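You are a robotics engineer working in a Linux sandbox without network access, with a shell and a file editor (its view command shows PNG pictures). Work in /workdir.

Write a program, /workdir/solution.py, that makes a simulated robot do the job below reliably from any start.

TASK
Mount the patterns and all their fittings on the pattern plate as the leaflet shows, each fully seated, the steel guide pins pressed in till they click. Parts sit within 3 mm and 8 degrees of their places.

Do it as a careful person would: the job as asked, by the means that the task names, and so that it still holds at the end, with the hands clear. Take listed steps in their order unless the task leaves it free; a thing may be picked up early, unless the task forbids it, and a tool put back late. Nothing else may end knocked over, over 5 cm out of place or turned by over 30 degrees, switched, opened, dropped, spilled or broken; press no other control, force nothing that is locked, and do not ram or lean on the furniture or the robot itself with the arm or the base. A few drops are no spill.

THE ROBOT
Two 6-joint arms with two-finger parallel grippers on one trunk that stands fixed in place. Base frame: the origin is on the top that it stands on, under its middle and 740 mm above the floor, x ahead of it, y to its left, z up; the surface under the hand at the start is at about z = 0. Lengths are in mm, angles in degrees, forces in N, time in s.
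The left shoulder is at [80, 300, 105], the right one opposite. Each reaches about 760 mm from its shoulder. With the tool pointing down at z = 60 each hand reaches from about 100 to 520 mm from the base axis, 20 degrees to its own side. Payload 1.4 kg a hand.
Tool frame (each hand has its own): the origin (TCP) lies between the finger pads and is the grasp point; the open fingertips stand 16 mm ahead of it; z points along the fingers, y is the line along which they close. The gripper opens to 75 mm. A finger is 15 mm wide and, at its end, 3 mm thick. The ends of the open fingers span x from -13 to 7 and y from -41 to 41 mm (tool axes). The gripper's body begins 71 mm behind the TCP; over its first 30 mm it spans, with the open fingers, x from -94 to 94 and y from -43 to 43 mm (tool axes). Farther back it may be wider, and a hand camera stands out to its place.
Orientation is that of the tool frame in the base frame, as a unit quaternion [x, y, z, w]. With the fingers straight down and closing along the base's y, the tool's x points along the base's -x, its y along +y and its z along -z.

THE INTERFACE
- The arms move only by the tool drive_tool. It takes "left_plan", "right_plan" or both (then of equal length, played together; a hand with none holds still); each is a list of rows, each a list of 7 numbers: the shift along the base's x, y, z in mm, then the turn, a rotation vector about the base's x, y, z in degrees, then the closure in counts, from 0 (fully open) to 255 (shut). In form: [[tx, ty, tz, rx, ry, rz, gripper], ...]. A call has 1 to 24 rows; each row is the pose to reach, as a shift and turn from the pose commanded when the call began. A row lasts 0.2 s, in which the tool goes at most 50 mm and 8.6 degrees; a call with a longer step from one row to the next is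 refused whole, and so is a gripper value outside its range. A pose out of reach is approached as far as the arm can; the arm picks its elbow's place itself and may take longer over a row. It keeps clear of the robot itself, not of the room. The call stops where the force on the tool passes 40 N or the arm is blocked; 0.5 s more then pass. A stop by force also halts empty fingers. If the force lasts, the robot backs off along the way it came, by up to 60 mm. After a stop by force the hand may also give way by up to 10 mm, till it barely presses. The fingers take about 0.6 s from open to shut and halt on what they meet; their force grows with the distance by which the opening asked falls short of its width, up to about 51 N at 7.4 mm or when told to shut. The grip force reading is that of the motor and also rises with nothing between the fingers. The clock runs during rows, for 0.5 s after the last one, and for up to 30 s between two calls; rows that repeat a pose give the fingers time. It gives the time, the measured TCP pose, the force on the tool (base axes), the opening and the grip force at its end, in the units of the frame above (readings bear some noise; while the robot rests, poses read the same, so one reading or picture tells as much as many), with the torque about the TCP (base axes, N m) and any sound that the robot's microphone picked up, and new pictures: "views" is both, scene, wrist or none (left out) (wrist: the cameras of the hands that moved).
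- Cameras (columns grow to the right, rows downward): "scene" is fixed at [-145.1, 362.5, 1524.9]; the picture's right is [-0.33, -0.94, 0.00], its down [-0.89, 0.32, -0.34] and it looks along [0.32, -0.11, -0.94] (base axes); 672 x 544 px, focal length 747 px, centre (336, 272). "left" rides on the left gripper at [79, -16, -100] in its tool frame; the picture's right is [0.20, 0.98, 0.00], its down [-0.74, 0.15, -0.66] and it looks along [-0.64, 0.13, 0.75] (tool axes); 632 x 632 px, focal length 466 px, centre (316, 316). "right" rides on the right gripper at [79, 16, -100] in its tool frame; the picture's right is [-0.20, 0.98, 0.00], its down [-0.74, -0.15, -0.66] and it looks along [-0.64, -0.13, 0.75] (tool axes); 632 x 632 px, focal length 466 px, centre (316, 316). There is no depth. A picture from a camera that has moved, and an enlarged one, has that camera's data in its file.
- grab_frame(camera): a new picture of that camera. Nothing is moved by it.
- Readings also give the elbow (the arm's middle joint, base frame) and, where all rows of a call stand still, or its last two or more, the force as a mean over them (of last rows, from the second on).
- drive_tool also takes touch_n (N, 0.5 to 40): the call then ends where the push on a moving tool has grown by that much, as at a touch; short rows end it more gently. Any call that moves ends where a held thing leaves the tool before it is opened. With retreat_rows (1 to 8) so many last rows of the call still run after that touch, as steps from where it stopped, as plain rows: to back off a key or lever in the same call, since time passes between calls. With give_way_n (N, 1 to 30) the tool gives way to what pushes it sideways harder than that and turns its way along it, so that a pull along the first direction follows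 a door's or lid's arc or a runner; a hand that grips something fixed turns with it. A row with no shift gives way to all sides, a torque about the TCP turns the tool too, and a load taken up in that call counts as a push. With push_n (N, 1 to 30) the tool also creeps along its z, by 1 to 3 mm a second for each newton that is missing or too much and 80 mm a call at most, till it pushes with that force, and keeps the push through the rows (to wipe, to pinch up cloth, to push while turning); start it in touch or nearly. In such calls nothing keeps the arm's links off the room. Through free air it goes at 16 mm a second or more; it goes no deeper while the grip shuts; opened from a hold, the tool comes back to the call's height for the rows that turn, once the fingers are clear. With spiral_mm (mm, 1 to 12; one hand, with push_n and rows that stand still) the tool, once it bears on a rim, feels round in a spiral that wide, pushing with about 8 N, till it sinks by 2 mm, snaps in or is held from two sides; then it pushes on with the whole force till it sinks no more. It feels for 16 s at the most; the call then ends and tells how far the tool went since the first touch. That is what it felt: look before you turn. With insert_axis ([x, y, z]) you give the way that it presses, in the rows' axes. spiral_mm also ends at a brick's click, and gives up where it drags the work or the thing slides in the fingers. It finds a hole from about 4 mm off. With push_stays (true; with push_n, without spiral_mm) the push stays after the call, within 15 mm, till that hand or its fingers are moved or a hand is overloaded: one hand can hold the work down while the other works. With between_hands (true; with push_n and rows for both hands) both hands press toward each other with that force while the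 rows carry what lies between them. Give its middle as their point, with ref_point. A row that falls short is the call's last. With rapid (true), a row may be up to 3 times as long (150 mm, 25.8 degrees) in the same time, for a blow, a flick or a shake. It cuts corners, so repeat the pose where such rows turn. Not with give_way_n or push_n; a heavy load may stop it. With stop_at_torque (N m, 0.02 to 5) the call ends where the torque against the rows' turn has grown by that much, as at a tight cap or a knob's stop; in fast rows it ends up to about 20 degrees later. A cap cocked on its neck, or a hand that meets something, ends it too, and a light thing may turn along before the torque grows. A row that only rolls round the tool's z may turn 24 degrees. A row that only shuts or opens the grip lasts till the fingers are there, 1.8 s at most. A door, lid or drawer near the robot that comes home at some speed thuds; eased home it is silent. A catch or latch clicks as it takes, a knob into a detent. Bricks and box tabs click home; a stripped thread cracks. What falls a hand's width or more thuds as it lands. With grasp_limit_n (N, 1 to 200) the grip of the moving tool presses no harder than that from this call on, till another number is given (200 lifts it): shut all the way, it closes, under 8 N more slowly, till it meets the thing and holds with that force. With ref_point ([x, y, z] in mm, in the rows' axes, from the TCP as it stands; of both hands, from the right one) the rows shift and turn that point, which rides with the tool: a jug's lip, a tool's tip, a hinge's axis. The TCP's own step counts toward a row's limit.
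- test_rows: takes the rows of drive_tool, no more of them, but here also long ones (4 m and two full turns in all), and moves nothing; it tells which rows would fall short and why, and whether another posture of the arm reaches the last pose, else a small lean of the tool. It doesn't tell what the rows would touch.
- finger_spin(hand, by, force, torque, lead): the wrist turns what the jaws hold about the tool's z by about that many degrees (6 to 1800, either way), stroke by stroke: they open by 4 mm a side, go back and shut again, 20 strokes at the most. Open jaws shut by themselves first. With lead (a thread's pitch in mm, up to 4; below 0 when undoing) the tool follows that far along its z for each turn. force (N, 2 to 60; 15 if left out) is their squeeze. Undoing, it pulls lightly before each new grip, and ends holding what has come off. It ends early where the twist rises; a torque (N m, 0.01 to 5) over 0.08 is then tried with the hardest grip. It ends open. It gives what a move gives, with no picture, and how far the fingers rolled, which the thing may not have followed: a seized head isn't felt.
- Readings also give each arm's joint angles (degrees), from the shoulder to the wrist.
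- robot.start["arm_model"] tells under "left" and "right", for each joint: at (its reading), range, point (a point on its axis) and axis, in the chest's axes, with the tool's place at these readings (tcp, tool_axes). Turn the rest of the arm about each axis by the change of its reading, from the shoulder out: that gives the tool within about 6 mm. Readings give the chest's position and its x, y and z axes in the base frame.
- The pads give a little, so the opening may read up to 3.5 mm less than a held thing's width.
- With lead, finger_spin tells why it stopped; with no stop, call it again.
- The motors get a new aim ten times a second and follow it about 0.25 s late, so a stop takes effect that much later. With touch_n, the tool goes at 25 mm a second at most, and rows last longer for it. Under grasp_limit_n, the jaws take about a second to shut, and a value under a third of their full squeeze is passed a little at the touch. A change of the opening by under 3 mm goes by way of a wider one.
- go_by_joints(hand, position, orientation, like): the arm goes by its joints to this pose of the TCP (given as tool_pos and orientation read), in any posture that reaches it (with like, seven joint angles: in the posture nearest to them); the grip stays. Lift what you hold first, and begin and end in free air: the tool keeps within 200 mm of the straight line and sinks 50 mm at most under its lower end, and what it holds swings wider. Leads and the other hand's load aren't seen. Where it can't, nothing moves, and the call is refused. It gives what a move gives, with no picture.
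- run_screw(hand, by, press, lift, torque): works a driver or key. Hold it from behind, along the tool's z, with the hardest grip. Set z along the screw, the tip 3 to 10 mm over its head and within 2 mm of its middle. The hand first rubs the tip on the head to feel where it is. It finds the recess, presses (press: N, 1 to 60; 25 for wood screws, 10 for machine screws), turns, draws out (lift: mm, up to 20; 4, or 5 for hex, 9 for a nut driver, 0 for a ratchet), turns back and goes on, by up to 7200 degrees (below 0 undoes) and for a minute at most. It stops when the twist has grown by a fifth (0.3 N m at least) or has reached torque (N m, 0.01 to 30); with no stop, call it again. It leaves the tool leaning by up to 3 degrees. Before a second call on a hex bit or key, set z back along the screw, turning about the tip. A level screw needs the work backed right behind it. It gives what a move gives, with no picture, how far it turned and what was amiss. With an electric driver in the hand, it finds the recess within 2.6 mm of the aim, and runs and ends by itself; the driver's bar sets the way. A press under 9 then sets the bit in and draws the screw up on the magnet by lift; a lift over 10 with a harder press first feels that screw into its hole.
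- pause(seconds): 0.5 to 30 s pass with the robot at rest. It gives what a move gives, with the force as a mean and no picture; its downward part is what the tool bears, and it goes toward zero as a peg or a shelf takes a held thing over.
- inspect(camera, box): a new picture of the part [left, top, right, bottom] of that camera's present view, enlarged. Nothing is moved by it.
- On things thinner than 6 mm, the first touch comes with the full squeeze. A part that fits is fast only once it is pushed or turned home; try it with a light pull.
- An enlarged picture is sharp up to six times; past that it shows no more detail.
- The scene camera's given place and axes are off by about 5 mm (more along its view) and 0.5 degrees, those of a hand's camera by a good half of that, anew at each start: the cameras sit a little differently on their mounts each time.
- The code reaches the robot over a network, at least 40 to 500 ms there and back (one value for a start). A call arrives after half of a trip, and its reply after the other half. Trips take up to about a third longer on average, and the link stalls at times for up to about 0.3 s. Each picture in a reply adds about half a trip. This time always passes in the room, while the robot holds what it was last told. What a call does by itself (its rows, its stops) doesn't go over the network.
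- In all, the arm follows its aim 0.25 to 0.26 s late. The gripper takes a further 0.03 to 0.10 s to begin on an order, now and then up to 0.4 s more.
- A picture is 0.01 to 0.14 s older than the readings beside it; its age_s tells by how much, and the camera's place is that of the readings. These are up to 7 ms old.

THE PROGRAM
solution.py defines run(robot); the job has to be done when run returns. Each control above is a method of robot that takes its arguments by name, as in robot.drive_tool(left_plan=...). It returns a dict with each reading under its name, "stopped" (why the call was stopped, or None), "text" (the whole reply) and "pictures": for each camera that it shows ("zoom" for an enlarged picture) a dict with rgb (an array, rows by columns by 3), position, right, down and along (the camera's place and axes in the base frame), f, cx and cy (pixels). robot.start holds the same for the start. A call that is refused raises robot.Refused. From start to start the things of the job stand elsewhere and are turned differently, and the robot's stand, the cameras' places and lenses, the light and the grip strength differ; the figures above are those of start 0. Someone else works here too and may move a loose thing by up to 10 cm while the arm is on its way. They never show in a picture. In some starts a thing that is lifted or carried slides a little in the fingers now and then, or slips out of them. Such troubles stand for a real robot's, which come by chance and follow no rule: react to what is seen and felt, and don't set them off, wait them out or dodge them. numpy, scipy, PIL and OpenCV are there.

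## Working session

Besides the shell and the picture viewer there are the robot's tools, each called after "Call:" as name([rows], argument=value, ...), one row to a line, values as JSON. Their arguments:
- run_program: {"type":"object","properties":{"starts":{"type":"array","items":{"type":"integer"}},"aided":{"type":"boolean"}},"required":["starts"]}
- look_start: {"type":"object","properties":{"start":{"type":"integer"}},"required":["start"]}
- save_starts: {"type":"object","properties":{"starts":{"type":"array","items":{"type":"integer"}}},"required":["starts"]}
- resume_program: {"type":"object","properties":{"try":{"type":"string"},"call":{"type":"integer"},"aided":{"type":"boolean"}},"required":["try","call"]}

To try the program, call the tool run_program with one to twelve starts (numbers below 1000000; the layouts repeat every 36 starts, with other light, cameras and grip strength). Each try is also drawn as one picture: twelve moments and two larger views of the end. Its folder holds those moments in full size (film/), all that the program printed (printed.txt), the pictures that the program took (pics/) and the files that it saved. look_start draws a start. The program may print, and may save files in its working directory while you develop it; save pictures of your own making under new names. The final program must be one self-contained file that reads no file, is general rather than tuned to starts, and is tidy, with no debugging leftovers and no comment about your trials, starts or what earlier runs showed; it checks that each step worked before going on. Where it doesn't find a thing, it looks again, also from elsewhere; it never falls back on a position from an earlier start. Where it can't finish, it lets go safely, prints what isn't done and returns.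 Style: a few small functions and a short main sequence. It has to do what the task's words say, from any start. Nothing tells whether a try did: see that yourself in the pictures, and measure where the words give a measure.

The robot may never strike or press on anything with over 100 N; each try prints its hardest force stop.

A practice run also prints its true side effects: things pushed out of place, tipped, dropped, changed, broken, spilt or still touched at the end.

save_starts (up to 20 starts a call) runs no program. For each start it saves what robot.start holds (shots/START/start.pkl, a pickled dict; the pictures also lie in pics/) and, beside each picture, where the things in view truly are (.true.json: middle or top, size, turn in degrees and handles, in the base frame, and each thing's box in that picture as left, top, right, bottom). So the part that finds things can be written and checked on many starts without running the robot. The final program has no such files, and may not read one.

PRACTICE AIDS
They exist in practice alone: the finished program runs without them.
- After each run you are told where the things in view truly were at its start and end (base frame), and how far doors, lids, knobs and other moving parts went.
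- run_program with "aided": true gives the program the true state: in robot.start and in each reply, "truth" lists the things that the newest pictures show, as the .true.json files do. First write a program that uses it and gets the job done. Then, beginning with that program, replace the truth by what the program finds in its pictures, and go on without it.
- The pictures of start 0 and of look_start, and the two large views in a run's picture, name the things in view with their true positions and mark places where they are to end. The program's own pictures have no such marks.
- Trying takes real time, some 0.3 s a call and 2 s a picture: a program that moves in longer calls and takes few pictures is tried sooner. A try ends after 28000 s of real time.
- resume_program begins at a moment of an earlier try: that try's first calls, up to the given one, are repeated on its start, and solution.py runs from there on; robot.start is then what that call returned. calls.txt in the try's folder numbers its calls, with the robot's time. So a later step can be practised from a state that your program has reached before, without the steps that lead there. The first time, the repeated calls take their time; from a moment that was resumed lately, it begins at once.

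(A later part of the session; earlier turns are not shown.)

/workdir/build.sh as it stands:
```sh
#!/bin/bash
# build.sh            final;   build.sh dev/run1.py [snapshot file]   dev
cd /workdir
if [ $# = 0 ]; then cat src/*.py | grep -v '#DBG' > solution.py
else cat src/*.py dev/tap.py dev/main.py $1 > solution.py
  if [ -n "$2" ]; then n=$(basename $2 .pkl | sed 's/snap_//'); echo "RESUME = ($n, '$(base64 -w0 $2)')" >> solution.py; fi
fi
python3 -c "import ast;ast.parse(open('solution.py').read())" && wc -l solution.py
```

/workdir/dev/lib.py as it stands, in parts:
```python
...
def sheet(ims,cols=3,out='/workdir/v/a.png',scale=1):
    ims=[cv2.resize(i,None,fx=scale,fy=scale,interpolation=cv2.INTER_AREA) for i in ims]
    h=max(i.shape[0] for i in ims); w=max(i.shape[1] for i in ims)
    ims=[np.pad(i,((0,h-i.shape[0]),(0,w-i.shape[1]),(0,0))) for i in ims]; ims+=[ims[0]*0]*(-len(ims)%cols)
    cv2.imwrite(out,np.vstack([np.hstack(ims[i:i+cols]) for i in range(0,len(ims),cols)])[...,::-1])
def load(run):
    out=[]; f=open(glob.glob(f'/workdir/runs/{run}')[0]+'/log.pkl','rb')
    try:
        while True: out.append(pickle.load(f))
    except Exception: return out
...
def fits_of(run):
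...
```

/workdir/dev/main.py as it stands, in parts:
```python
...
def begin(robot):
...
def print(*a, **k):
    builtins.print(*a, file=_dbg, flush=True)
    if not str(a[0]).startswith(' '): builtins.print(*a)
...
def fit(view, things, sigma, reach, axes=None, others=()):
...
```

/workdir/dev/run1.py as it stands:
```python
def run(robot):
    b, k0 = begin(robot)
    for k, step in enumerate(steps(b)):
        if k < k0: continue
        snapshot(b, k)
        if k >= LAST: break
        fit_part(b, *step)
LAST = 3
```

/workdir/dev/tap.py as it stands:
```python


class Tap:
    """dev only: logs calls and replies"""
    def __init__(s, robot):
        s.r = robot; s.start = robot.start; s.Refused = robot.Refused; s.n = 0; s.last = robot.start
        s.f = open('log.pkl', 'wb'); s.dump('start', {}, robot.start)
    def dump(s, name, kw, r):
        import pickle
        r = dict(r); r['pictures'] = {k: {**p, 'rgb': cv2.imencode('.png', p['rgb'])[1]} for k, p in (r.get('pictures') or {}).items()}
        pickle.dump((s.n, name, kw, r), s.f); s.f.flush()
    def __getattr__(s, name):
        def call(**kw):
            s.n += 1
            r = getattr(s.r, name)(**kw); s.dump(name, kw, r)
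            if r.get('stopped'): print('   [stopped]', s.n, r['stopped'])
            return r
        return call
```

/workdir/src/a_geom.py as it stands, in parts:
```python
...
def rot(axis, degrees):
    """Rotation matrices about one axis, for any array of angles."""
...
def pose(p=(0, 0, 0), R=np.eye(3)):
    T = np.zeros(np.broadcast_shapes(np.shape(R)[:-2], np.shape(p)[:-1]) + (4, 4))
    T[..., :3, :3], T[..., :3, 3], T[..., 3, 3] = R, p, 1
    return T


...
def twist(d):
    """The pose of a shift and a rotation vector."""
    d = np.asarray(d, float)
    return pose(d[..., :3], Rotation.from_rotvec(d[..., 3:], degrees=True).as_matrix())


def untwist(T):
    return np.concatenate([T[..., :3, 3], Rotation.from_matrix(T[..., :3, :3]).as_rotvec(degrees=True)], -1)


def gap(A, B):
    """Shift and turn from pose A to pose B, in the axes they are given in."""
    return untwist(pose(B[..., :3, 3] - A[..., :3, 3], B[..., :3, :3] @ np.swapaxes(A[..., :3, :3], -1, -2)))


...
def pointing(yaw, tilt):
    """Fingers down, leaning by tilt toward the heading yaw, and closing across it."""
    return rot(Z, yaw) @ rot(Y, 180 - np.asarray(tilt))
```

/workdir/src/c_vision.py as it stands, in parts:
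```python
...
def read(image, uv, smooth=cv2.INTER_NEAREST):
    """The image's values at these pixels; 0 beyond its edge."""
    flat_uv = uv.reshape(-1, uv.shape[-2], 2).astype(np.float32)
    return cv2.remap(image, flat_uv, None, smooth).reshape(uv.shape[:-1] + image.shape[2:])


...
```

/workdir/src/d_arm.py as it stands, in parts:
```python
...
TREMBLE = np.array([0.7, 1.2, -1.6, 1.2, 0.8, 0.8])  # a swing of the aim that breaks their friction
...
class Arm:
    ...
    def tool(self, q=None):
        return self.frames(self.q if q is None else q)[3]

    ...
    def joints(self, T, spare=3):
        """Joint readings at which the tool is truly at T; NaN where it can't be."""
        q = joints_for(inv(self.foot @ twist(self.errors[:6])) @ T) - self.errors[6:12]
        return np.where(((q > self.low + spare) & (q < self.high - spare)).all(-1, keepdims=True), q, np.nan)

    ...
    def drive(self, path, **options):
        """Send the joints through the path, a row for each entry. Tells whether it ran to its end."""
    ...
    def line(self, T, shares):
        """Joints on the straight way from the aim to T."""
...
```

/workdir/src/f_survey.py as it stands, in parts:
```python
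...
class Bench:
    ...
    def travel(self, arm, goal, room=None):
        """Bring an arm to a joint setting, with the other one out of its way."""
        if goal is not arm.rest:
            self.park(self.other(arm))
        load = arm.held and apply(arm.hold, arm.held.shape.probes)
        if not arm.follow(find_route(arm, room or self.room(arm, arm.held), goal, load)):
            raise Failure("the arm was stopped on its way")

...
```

View /workdir/v/a.png

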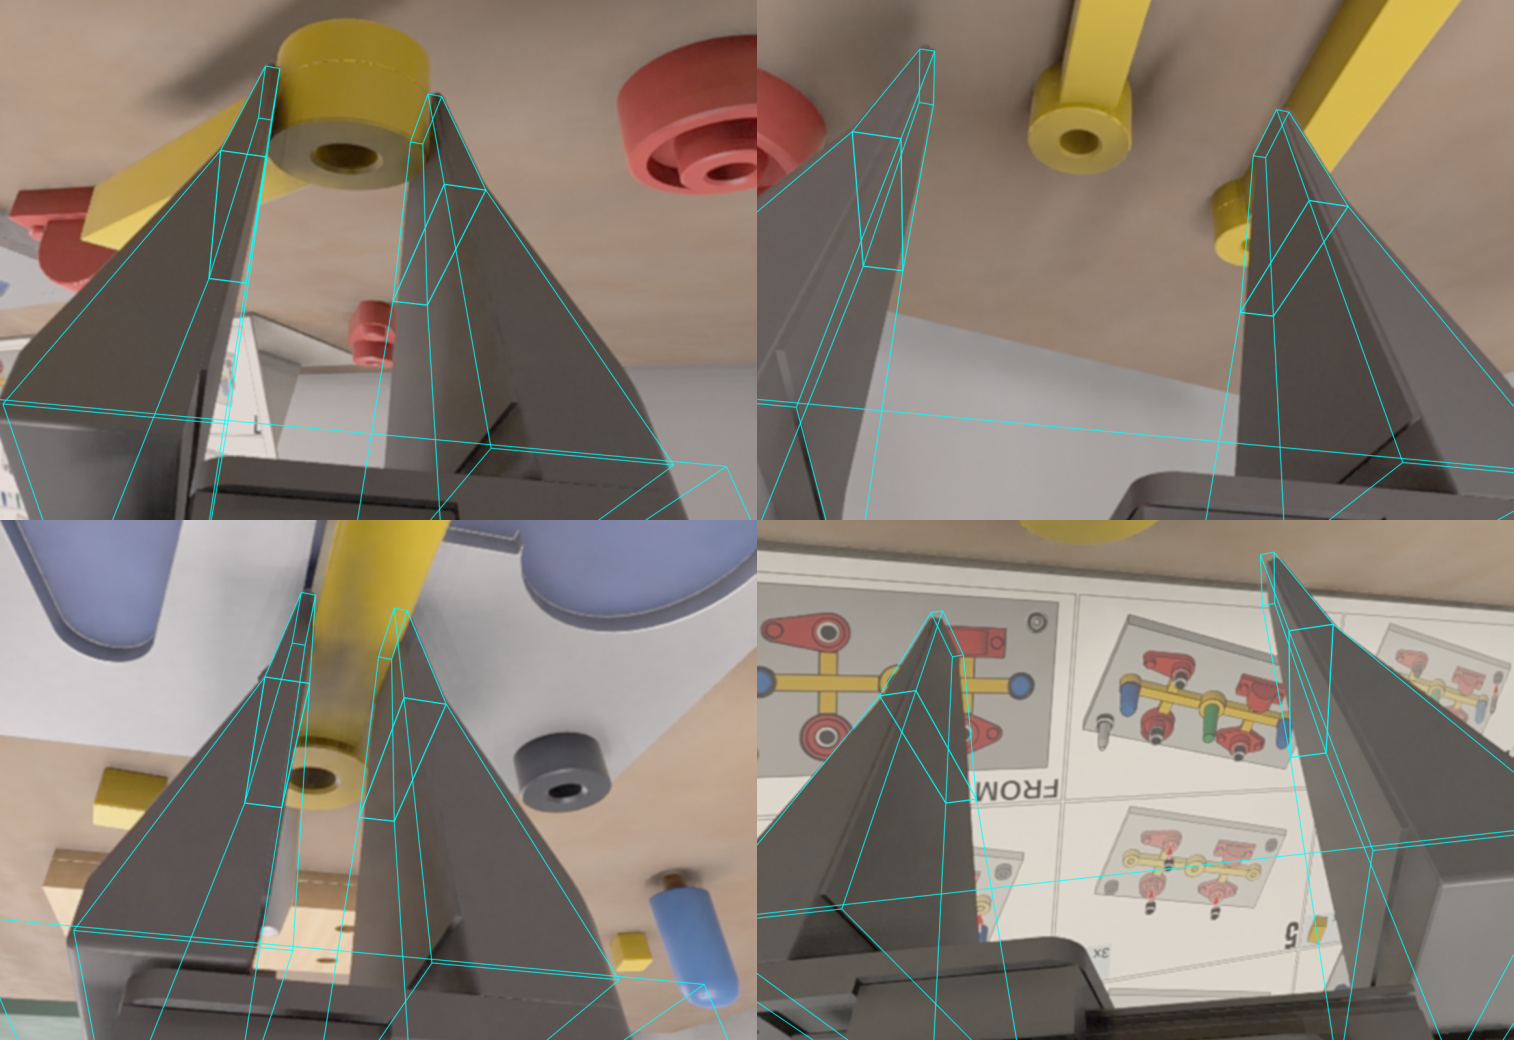

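```bash
cd /workdir && tail -12 runs/021_start0/calls.txt | cut -c1-150; python3 - <<'E'
exec(open('/workdir/dev/lib.py').read())
for n,name,kw,rep in load('021_start0')[-10:]:
    if name=='drive_tool': print(n,len(kw.get('right_plan',[])),rep['right_tool_pos'],rep['right_wrist_force'],rep['right_grip_width'],rep['right_finger_force'],rep['right_joint angles'])
print(rep['text'])
for d in fits_of('021_start0'):
    if d['who']=='take':
        ax=pose(d['things'][0].middle)
        for sg,reach in (((4,4,2,.3,.3,4),6),((5,5,5,.5,.5,4),12),((6,6,6,1,1,4),20)):
            f=fit(d['view'],d['things'],sg,reach,others=d['others']); print(d['n'],untwist(inv(ax)@f.move@ax).round(1),round(f.share,2),np.sqrt(np.diag(f.spread)))
E
cat > solution.py <<'E'
import cv2
def run(robot):
    for c in ('right',):
        cv2.imwrite('a.png', robot.grab_frame(camera=c)['pictures'][c]['rgb'][..., ::-1])
    cv2.imwrite('b.png', robot.inspect(camera='scene', box=[330, 130, 470, 240])['pictures']['zoom']['rgb'][..., ::-1])
E
```

```text
243 520.7 s drive_tool
244 521.8 s drive_tool
245 522.0 s grab_frame
246 524.1 s drive_tool
247 524.3 s grab_frame
248 525.8 s drive_tool
249 528.9 s drive_tool
250 532.0 s drive_tool
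251 533.3 s drive_tool
252 534.2 s drive_tool
253 535.1 s drive_tool
254 537.8 s drive_tool
246 6 [493.6, 11.9, 79.9] [-0.3, -0.4, 0.0] 75.1 0.0 [35.7, 41.7, 0.0, 60.5, 46.7, 90.5, 1.7]
248 1 [501.6, 16.4, 52.8] [0.8, 0.3, 0.9] 59.8 0.0 [35.6, 44.4, 0.0, 62.2, 42.2, 90.3, 1.1]
249 12 [501.7, 17.4, 49.4] [-0.9, 0.1, 0.0] 59.8 0.0 [35.6, 44.6, 0.0, 62.7, 41.5, 90.0, 0.9]
250 12 [503.6, 16.6, 37.4] [-0.3, 0.6, 0.9] 59.8 0.1 [35.5, 44.8, 0.0, 65.0, 38.7, 90.1, 0.5]
251 2 [504.5, 17.3, 37.4] [1.2, 1.6, 0.7] 42.6 51.0 [35.4, 44.7, 0.0, 65.4, 37.9, 89.9, 0.7]
252 1 [500.9, 13.7, 43.7] [-5.8, -2.6, -2.8] 42.6 51.4 [35.3, 44.7, 0.0, 63.6, 41.3, 89.8, 0.6]
253 1 [493.8, 10.2, 72.7] [-2.7, -2.7, -1.8] 42.6 51.2 [35.5, 42.3, 0.0, 61.0, 46.4, 89.9, 0.7]
254 9 [341.0, 110.5, 91.4] [1.3, -0.9, 0.0] 0.0 39.6 [56.2, 32.2, 0.0, 73.4, 43.9, 93.9, 7.5]
clock: 537.8
left_tool_pos: [133.4, 492.9, 392.9]
left_orientation: [-0.5, 0.709, 0.284, 0.408]
left_wrist_force: [-0.2, 0.3, 1.7]
left_mean force: [0.22, 0.1, -0.54]
left_wrist_torque: [0.02, 0.03, 0.0]
left_grip_width: 32.3
left_finger_force: 0.0
left_joint angles: [-68.2, -29.0, 0.0, 73.6, 75.7, 91.6, 1.2]
left_elbow: [17.6, 198.7, 334.6]
right_tool_pos: [341.0, 110.5, 91.4]
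right_orientation: [-0.389, 0.882, 0.111, 0.241]
right_wrist_force: [1.3, -0.9, 0.0]
right_mean force: [1.89, 1.94, 0.2]
right_wrist_torque: [-0.03, -0.01, -0.01]
right_grip_width: 0.0
right_finger_force: 39.6
right_joint angles: [56.2, 32.2, 0.0, 73.4, 43.9, 93.9, 7.5]
right_elbow: [149.8, -164.4, 324.6]
right joints allow a turn about the tool's z of: [110.0, -130.0]
chest position: [-0.1, 0.0, 105.0]
chest axes: [[1.0, 0.0, 0.0], [0.0, 1.0, 0.0], [0.0, 0.0, 1.0]]
stopped in row 9 (right hand): the held thing left the tool; the commanded pose is now the measured one
113 [ 0.5  3.  -0.3 -0.1 -0.   1.3] 0.7 [0.33 0.34 0.51 0.26 0.25 0.22]
113 [-1.8  0.6  3.9  0.   0.1  0.7] 0.99 [0.25 0.29 0.43 0.41 0.36 0.26]
113 [-1.9  0.7  3.8  0.1  0.2  0.8] 0.99 [0.25 0.33 0.5  0.59 0.46 0.33]
131 [-1.9  3.6  1.1  0.1 -0.1  0.5] 0.84 [0.24 0.56 0.51 0.28 0.22 0.07]
131 [-1.7  3.4  2.4  0.1  0.3  0.5] 0.95 [0.27 0.64 0.57 0.42 0.28 0.08]
131 [-1.5  3.   2.5  0.3  0.4  0.5] 0.95 [0.28 0.65 0.71 0.62 0.33 0.1 ]
189 [-1.1  2.1  1.3  0.   0.1  0.2] 0.78 [0.26 0.53 0.57 0.28 0.22 0.07]
189 [-0.9  1.7  1.7  0.1  0.3  0.2] 0.83 [0.27 0.56 0.63 0.44 0.27 0.08]
189 [-0.4  0.4  2.1  0.9  0.5  0.1] 0.81 [0.25 0.51 0.73 0.63 0.32 0.1 ]
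247 [-0.1 -0.   1.9 -0.  -0.  -0.1] 0.99 [0.25 0.12 0.22 0.26 0.27 2.3 ]
247 [-0.1 -0.   1.9 -0.1 -0.   0.1] 0.99 [0.26 0.12 0.23 0.36 0.38 2.33]
247 [-0.1 -0.   1.9 -0.2 -0.2 -0.1] 0.99 [0.28 0.13 0.25 0.47 0.51 2.33]
```

Call:
resume_program(try="021_start0", call=253)

```text
start 0: the program ran to its end; ended at 534 s after 2 calls; force stops 0; side effects: plate well is still touched; picture: runs/022_start0/film.png
truly, at the start (base frame, mm): flange pattern middle [271.0, 380.0, 17.0], turned 100.0 degrees; wheel pattern middle [398.0, 654.0, 16.0], turned 43.0 degrees; bearing pattern middle [381.0, 383.0, 25.0], turned 74.0 degrees; lever pattern middle [616.0, 411.0, 16.0], turned 152.0 degrees; sprue base middle [509.0, 19.0, 13.0], turned 135.0 degrees; runner bar middle [224.0, 547.0, 12.0], turned 110.0 degrees; runner bar middle [496.0, 494.0, 12.0], turned -180.0 degrees; gate block middle [289.0, -127.0, 9.0], turned -97.0 degrees; gate block middle [131.0, 3.0, 9.0], turned -137.0 degrees; gate block middle [601.0, -269.0, 9.0], turned -162.0 degrees; gate block middle [187.0, 21.0, 9.0], turned 173.0 degrees; core print middle [366.0, -368.0, 16.0], turned -62.0 degrees; core print middle [129.0, -93.0, 16.0], turned -13.0 degrees; core print middle [398.0, -123.0, 16.0], turned -45.0 degrees; riser pin middle [568.0, -170.0, 31.0], turned -110.0 degrees; riser pin middle [543.0, -409.0, 31.0], turned -20.0 degrees
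truly, at the end (base frame, mm): flange pattern middle [271.0, 380.0, 17.0], turned 100.0 degrees; wheel pattern middle [398.0, 654.0, 16.0], turned 43.0 degrees; bearing pattern middle [381.0, 383.0, 25.0], turned 74.0 degrees; lever pattern middle [616.0, 411.0, 16.0], turned 152.0 degrees; sprue base middle [500.0, 12.0, 50.0], turned 136.0 degrees; runner bar middle [350.0, 213.0, 29.0], turned 91.0 degrees; runner bar middle [349.0, 30.0, 32.0], turned -90.0 degrees; gate block middle [289.0, -127.0, 9.0], turned -97.0 degrees; gate block middle [131.0, 3.0, 9.0], turned -137.0 degrees; gate block middle [601.0, -269.0, 9.0], turned -162.0 degrees; gate block middle [187.0, 21.0, 9.0], turned 173.0 degrees; core print middle [129.0, -93.0, 16.0], turned -13.0 degrees; core print middle [398.0, -123.0, 16.0], turned -45.0 degrees; riser pin middle [568.0, -170.0, 31.0], turned -110.0 degrees; riser pin middle [543.0, -409.0, 31.0], turned -20.0 degrees; sprue pin middle [71.0, -59.0, 41.0], turned -89.0 degrees
```

```bash
cd /workdir && python3 -c "
exec(open('/workdir/dev/lib.py').read())
r=sorted(glob.glob('runs/*'))[-1]; print(r)
sheet([(255*(cv2.imread(r+'/'+f)[...,::-1]/255)**.7).astype(np.uint8) for f in ('a.png','b.png')],2)"
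```

```text
runs/022_start0
```

View /workdir/v/a.png

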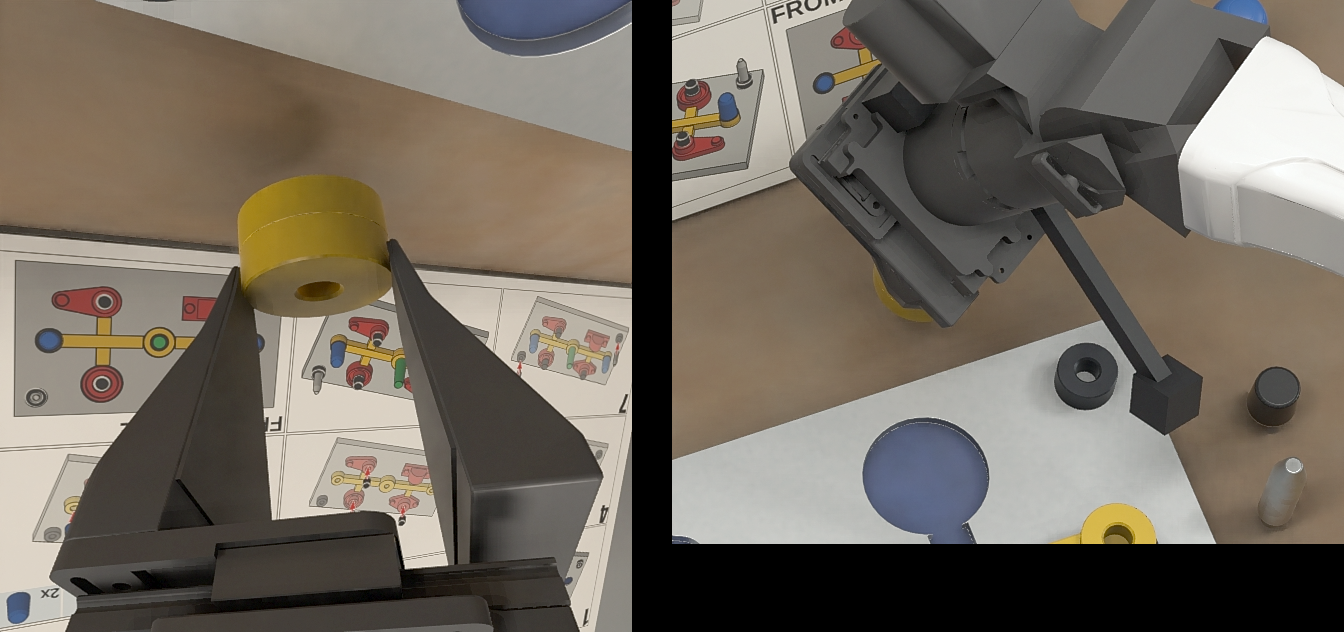

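```bash
cd /workdir && cat > dev/x2.py <<'E'
def run(robot):
    b, k0 = begin(robot)
    np.set_printoptions(precision=2)
    rng = np.random.default_rng(1)
    for arm, head in ((b.arms[1], 40), ):
      for r, tilt in ((230, 0), (400, 15), (550, 30)):
        P = arm.foot[:3, 3] + rot(Z, head)[:, 0] * r + (0, 0, 110)
        T0 = pose(P, pointing(head, tilt))
        b.travel(arm, arm.joints(T0))
        for name, amp, per, n in (('.3', .3, 2, 12), ('.6', .6, 2, 12), ('1', 1, 2, 12), ('1 n20', 1, 2, 20), ('1.6', 1.6, 2, 12), ('.5 p4', .5, 4, 16)):
            E, C = [], []
            for i in range(8):
                q = arm.joints(twist(np.r_[rng.uniform(-3, 3, 2), 6 * (-1) ** i, 0, 0, 0]) @ T0)
                k = np.arange(n)
                w = np.cos(2 * np.pi * k / per) * amp * (1 - k / (n - 1))
                arm.drive(arm.line(arm.tool(q), np.minimum((k + 1) / 3, 1)) + np.outer(w, TREMBLE))
                E.append(arm.q - q); C.append(gap(arm.tool(q), arm.tool()))
            print(r, name, 'J', np.std(E, 0), 'C', np.mean(C, 0)[:3], np.std(C, 0)[:3], 'hyst', (np.mean(C[::2], 0) - np.mean(C[1::2], 0))[:3] / 2)
E
./build.sh dev/x2.py runs/014_start0/snap_98.pkl
```

```text
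1546 solution.py
```

Call:
resume_program(try="014_start0", call=98)

```text
start 0: the program ran to its end; ended at 715 s after 148 calls; force stops 0; side effects: none; picture: runs/023_start0/film.png
truly, at the start (base frame, mm): flange pattern middle [271.0, 380.0, 17.0], turned 100.0 degrees; wheel pattern middle [398.0, 654.0, 16.0], turned 43.0 degrees; bearing pattern middle [381.0, 383.0, 25.0], turned 74.0 degrees; lever pattern middle [616.0, 411.0, 16.0], turned 152.0 degrees; sprue base middle [509.0, 19.0, 13.0], turned 135.0 degrees; runner bar middle [224.0, 547.0, 12.0], turned 110.0 degrees; runner bar middle [496.0, 494.0, 12.0], turned -180.0 degrees; gate block middle [289.0, -127.0, 9.0], turned -97.0 degrees; gate block middle [131.0, 3.0, 9.0], turned -137.0 degrees; gate block middle [601.0, -269.0, 9.0], turned -162.0 degrees; gate block middle [187.0, 21.0, 9.0], turned 173.0 degrees; core print middle [366.0, -368.0, 16.0], turned -62.0 degrees; core print middle [129.0, -93.0, 16.0], turned -13.0 degrees; core print middle [398.0, -123.0, 16.0], turned -45.0 degrees; riser pin middle [568.0, -170.0, 31.0], turned -110.0 degrees; riser pin middle [543.0, -409.0, 31.0], turned -20.0 degrees
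truly, at the end (base frame, mm): flange pattern middle [271.0, 380.0, 17.0], turned 100.0 degrees; wheel pattern middle [398.0, 654.0, 16.0], turned 43.0 degrees; bearing pattern middle [381.0, 383.0, 25.0], turned 74.0 degrees; lever pattern middle [616.0, 411.0, 16.0], turned 152.0 degrees; sprue base middle [509.0, 19.0, 13.0], turned 135.0 degrees; runner bar middle [224.0, 547.0, 12.0], turned 110.0 degrees; runner bar middle [496.0, 494.0, 12.0], turned -180.0 degrees; gate block middle [289.0, -127.0, 9.0], turned -97.0 degrees; gate block middle [131.0, 3.0, 9.0], turned -137.0 degrees; gate block middle [601.0, -269.0, 9.0], turned -162.0 degrees; gate block middle [187.0, 21.0, 9.0], turned 173.0 degrees; core print middle [366.0, -368.0, 16.0], turned -62.0 degrees; core print middle [129.0, -93.0, 16.0], turned -13.0 degrees; core print middle [398.0, -123.0, 16.0], turned -45.0 degrees; riser pin middle [568.0, -170.0, 31.0], turned -110.0 degrees; riser pin middle [543.0, -409.0, 31.0], turned -20.0 degrees
230 .3 J [0.11 0.22 0.15 0.31 0.09 0.12] C [-0.3  -0.19 -0.22] [0.63 0.67 1.05] hyst [ 0.58  0.49 -0.88]
230 .6 J [0.06 0.08 0.07 0.15 0.1  0.13] C [-0.2  -0.43  0.1 ] [0.57 0.4  0.43] hyst [ 0.43  0.15 -0.15]
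230 1 J [0.07 0.1  0.08 0.1  0.09 0.07] C [-0.19 -0.63 -0.32] [0.21 0.41 0.18] hyst [ 0.07 -0.1   0.06]
230 1 n20 J [0.06 0.13 0.14 0.08 0.07 0.11] C [-0.17 -0.46 -0.24] [0.31 0.22 0.57] hyst [0.15 0.07 0.04]
230 1.6 J [0.09 0.13 0.12 0.11 0.05 0.06] C [ 0.14 -0.45 -0.15] [0.4  0.56 0.29] hyst [-0.06  0.28  0.01]
230 .5 p4 J [0.08 0.08 0.08 0.09 0.07 0.11] C [-0.03 -0.68 -0.03] [0.52 0.46 0.45] hyst [ 0.28  0.25 -0.19]
400 .3 J [0.07 0.27 0.19 0.3  0.05 0.08] C [-0.34 -0.44  0.35] [0.46 0.62 1.84] hyst [0.34 0.48 0.08]
400 .6 J [0.05 0.15 0.19 0.15 0.05 0.09] C [-0.11 -0.5  -0.45] [0.27 0.42 0.57] hyst [-0.05 -0.11 -0.06]
400 1 J [0.07 0.1  0.15 0.19 0.12 0.11] C [-0.1  -0.6   0.03] [0.35 0.39 0.52] hyst [0.16 0.26 0.02]
400 1 n20 J [0.05 0.16 0.2  0.17 0.07 0.14] C [-0.15 -0.64 -0.39] [0.38 0.4  0.63] hyst [ 0.05  0.2  -0.11]
400 1.6 J [0.08 0.08 0.16 0.11 0.08 0.07] C [-0.12 -0.68 -0.41] [0.46 0.38 0.5 ] hyst [-0.16 -0.12  0.04]
400 .5 p4 J [0.04 0.13 0.12 0.12 0.1  0.11] C [ 0.11 -0.25 -0.57] [0.71 0.24 0.72] hyst [ 0.35  0.15 -0.48]
550 .3 J [0.05 0.41 0.6  0.42 0.1  0.16] C [-0.15 -0.67 -0.81] [0.34 0.45 2.47] hyst [0.21 0.12 2.1 ]
550 .6 J [0.06 0.38 0.67 0.47 0.08 0.07] C [-0.31 -0.91 -1.44] [0.44 0.51 2.  ] hyst [-0.15  0.01  0.18]
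550 1 J [0.05 0.31 0.76 0.41 0.08 0.11] C [-0.15 -0.43 -0.08] [0.44 0.32 1.53] hyst [-0.24  0.19 -0.77]
550 1 n20 J [0.07 0.1  0.24 0.16 0.11 0.1 ] C [ 0.04 -0.62  0.25] [0.68 0.51 1.52] hyst [ 0.02 -0.45 -0.26]
550 1.6 J [0.07 0.39 0.79 0.5  0.11 0.11] C [ 0.18 -0.57 -0.22] [0.52 0.56 1.97] hyst [ 0.13 -0.2  -1.34]
550 .5 p4 J [0.09 0.32 0.6  0.36 0.06 0.08] C [-0.08 -0.99 -1.96] [0.84 0.45 2.01] hyst [ 0.59 -0.05  1.29]
```

```bash
cd /workdir && cat $(ls -d runs/* | tail -1)/printed.txt | head -5
```

```text
230 .3 J [0.11 0.22 0.15 0.31 0.09 0.12] C [-0.3  -0.19 -0.22] [0.63 0.67 1.05] hyst [ 0.58  0.49 -0.88]
230 .6 J [0.06 0.08 0.07 0.15 0.1  0.13] C [-0.2  -0.43  0.1 ] [0.57 0.4  0.43] hyst [ 0.43  0.15 -0.15]
230 1 J [0.07 0.1  0.08 0.1  0.09 0.07] C [-0.19 -0.63 -0.32] [0.21 0.41 0.18] hyst [ 0.07 -0.1   0.06]
230 1 n20 J [0.06 0.13 0.14 0.08 0.07 0.11] C [-0.17 -0.46 -0.24] [0.31 0.22 0.57] hyst [0.15 0.07 0.04]
230 1.6 J [0.09 0.13 0.12 0.11 0.05 0.06] C [ 0.14 -0.45 -0.15] [0.4  0.56 0.29] hyst [-0.06  0.28  0.01]
```

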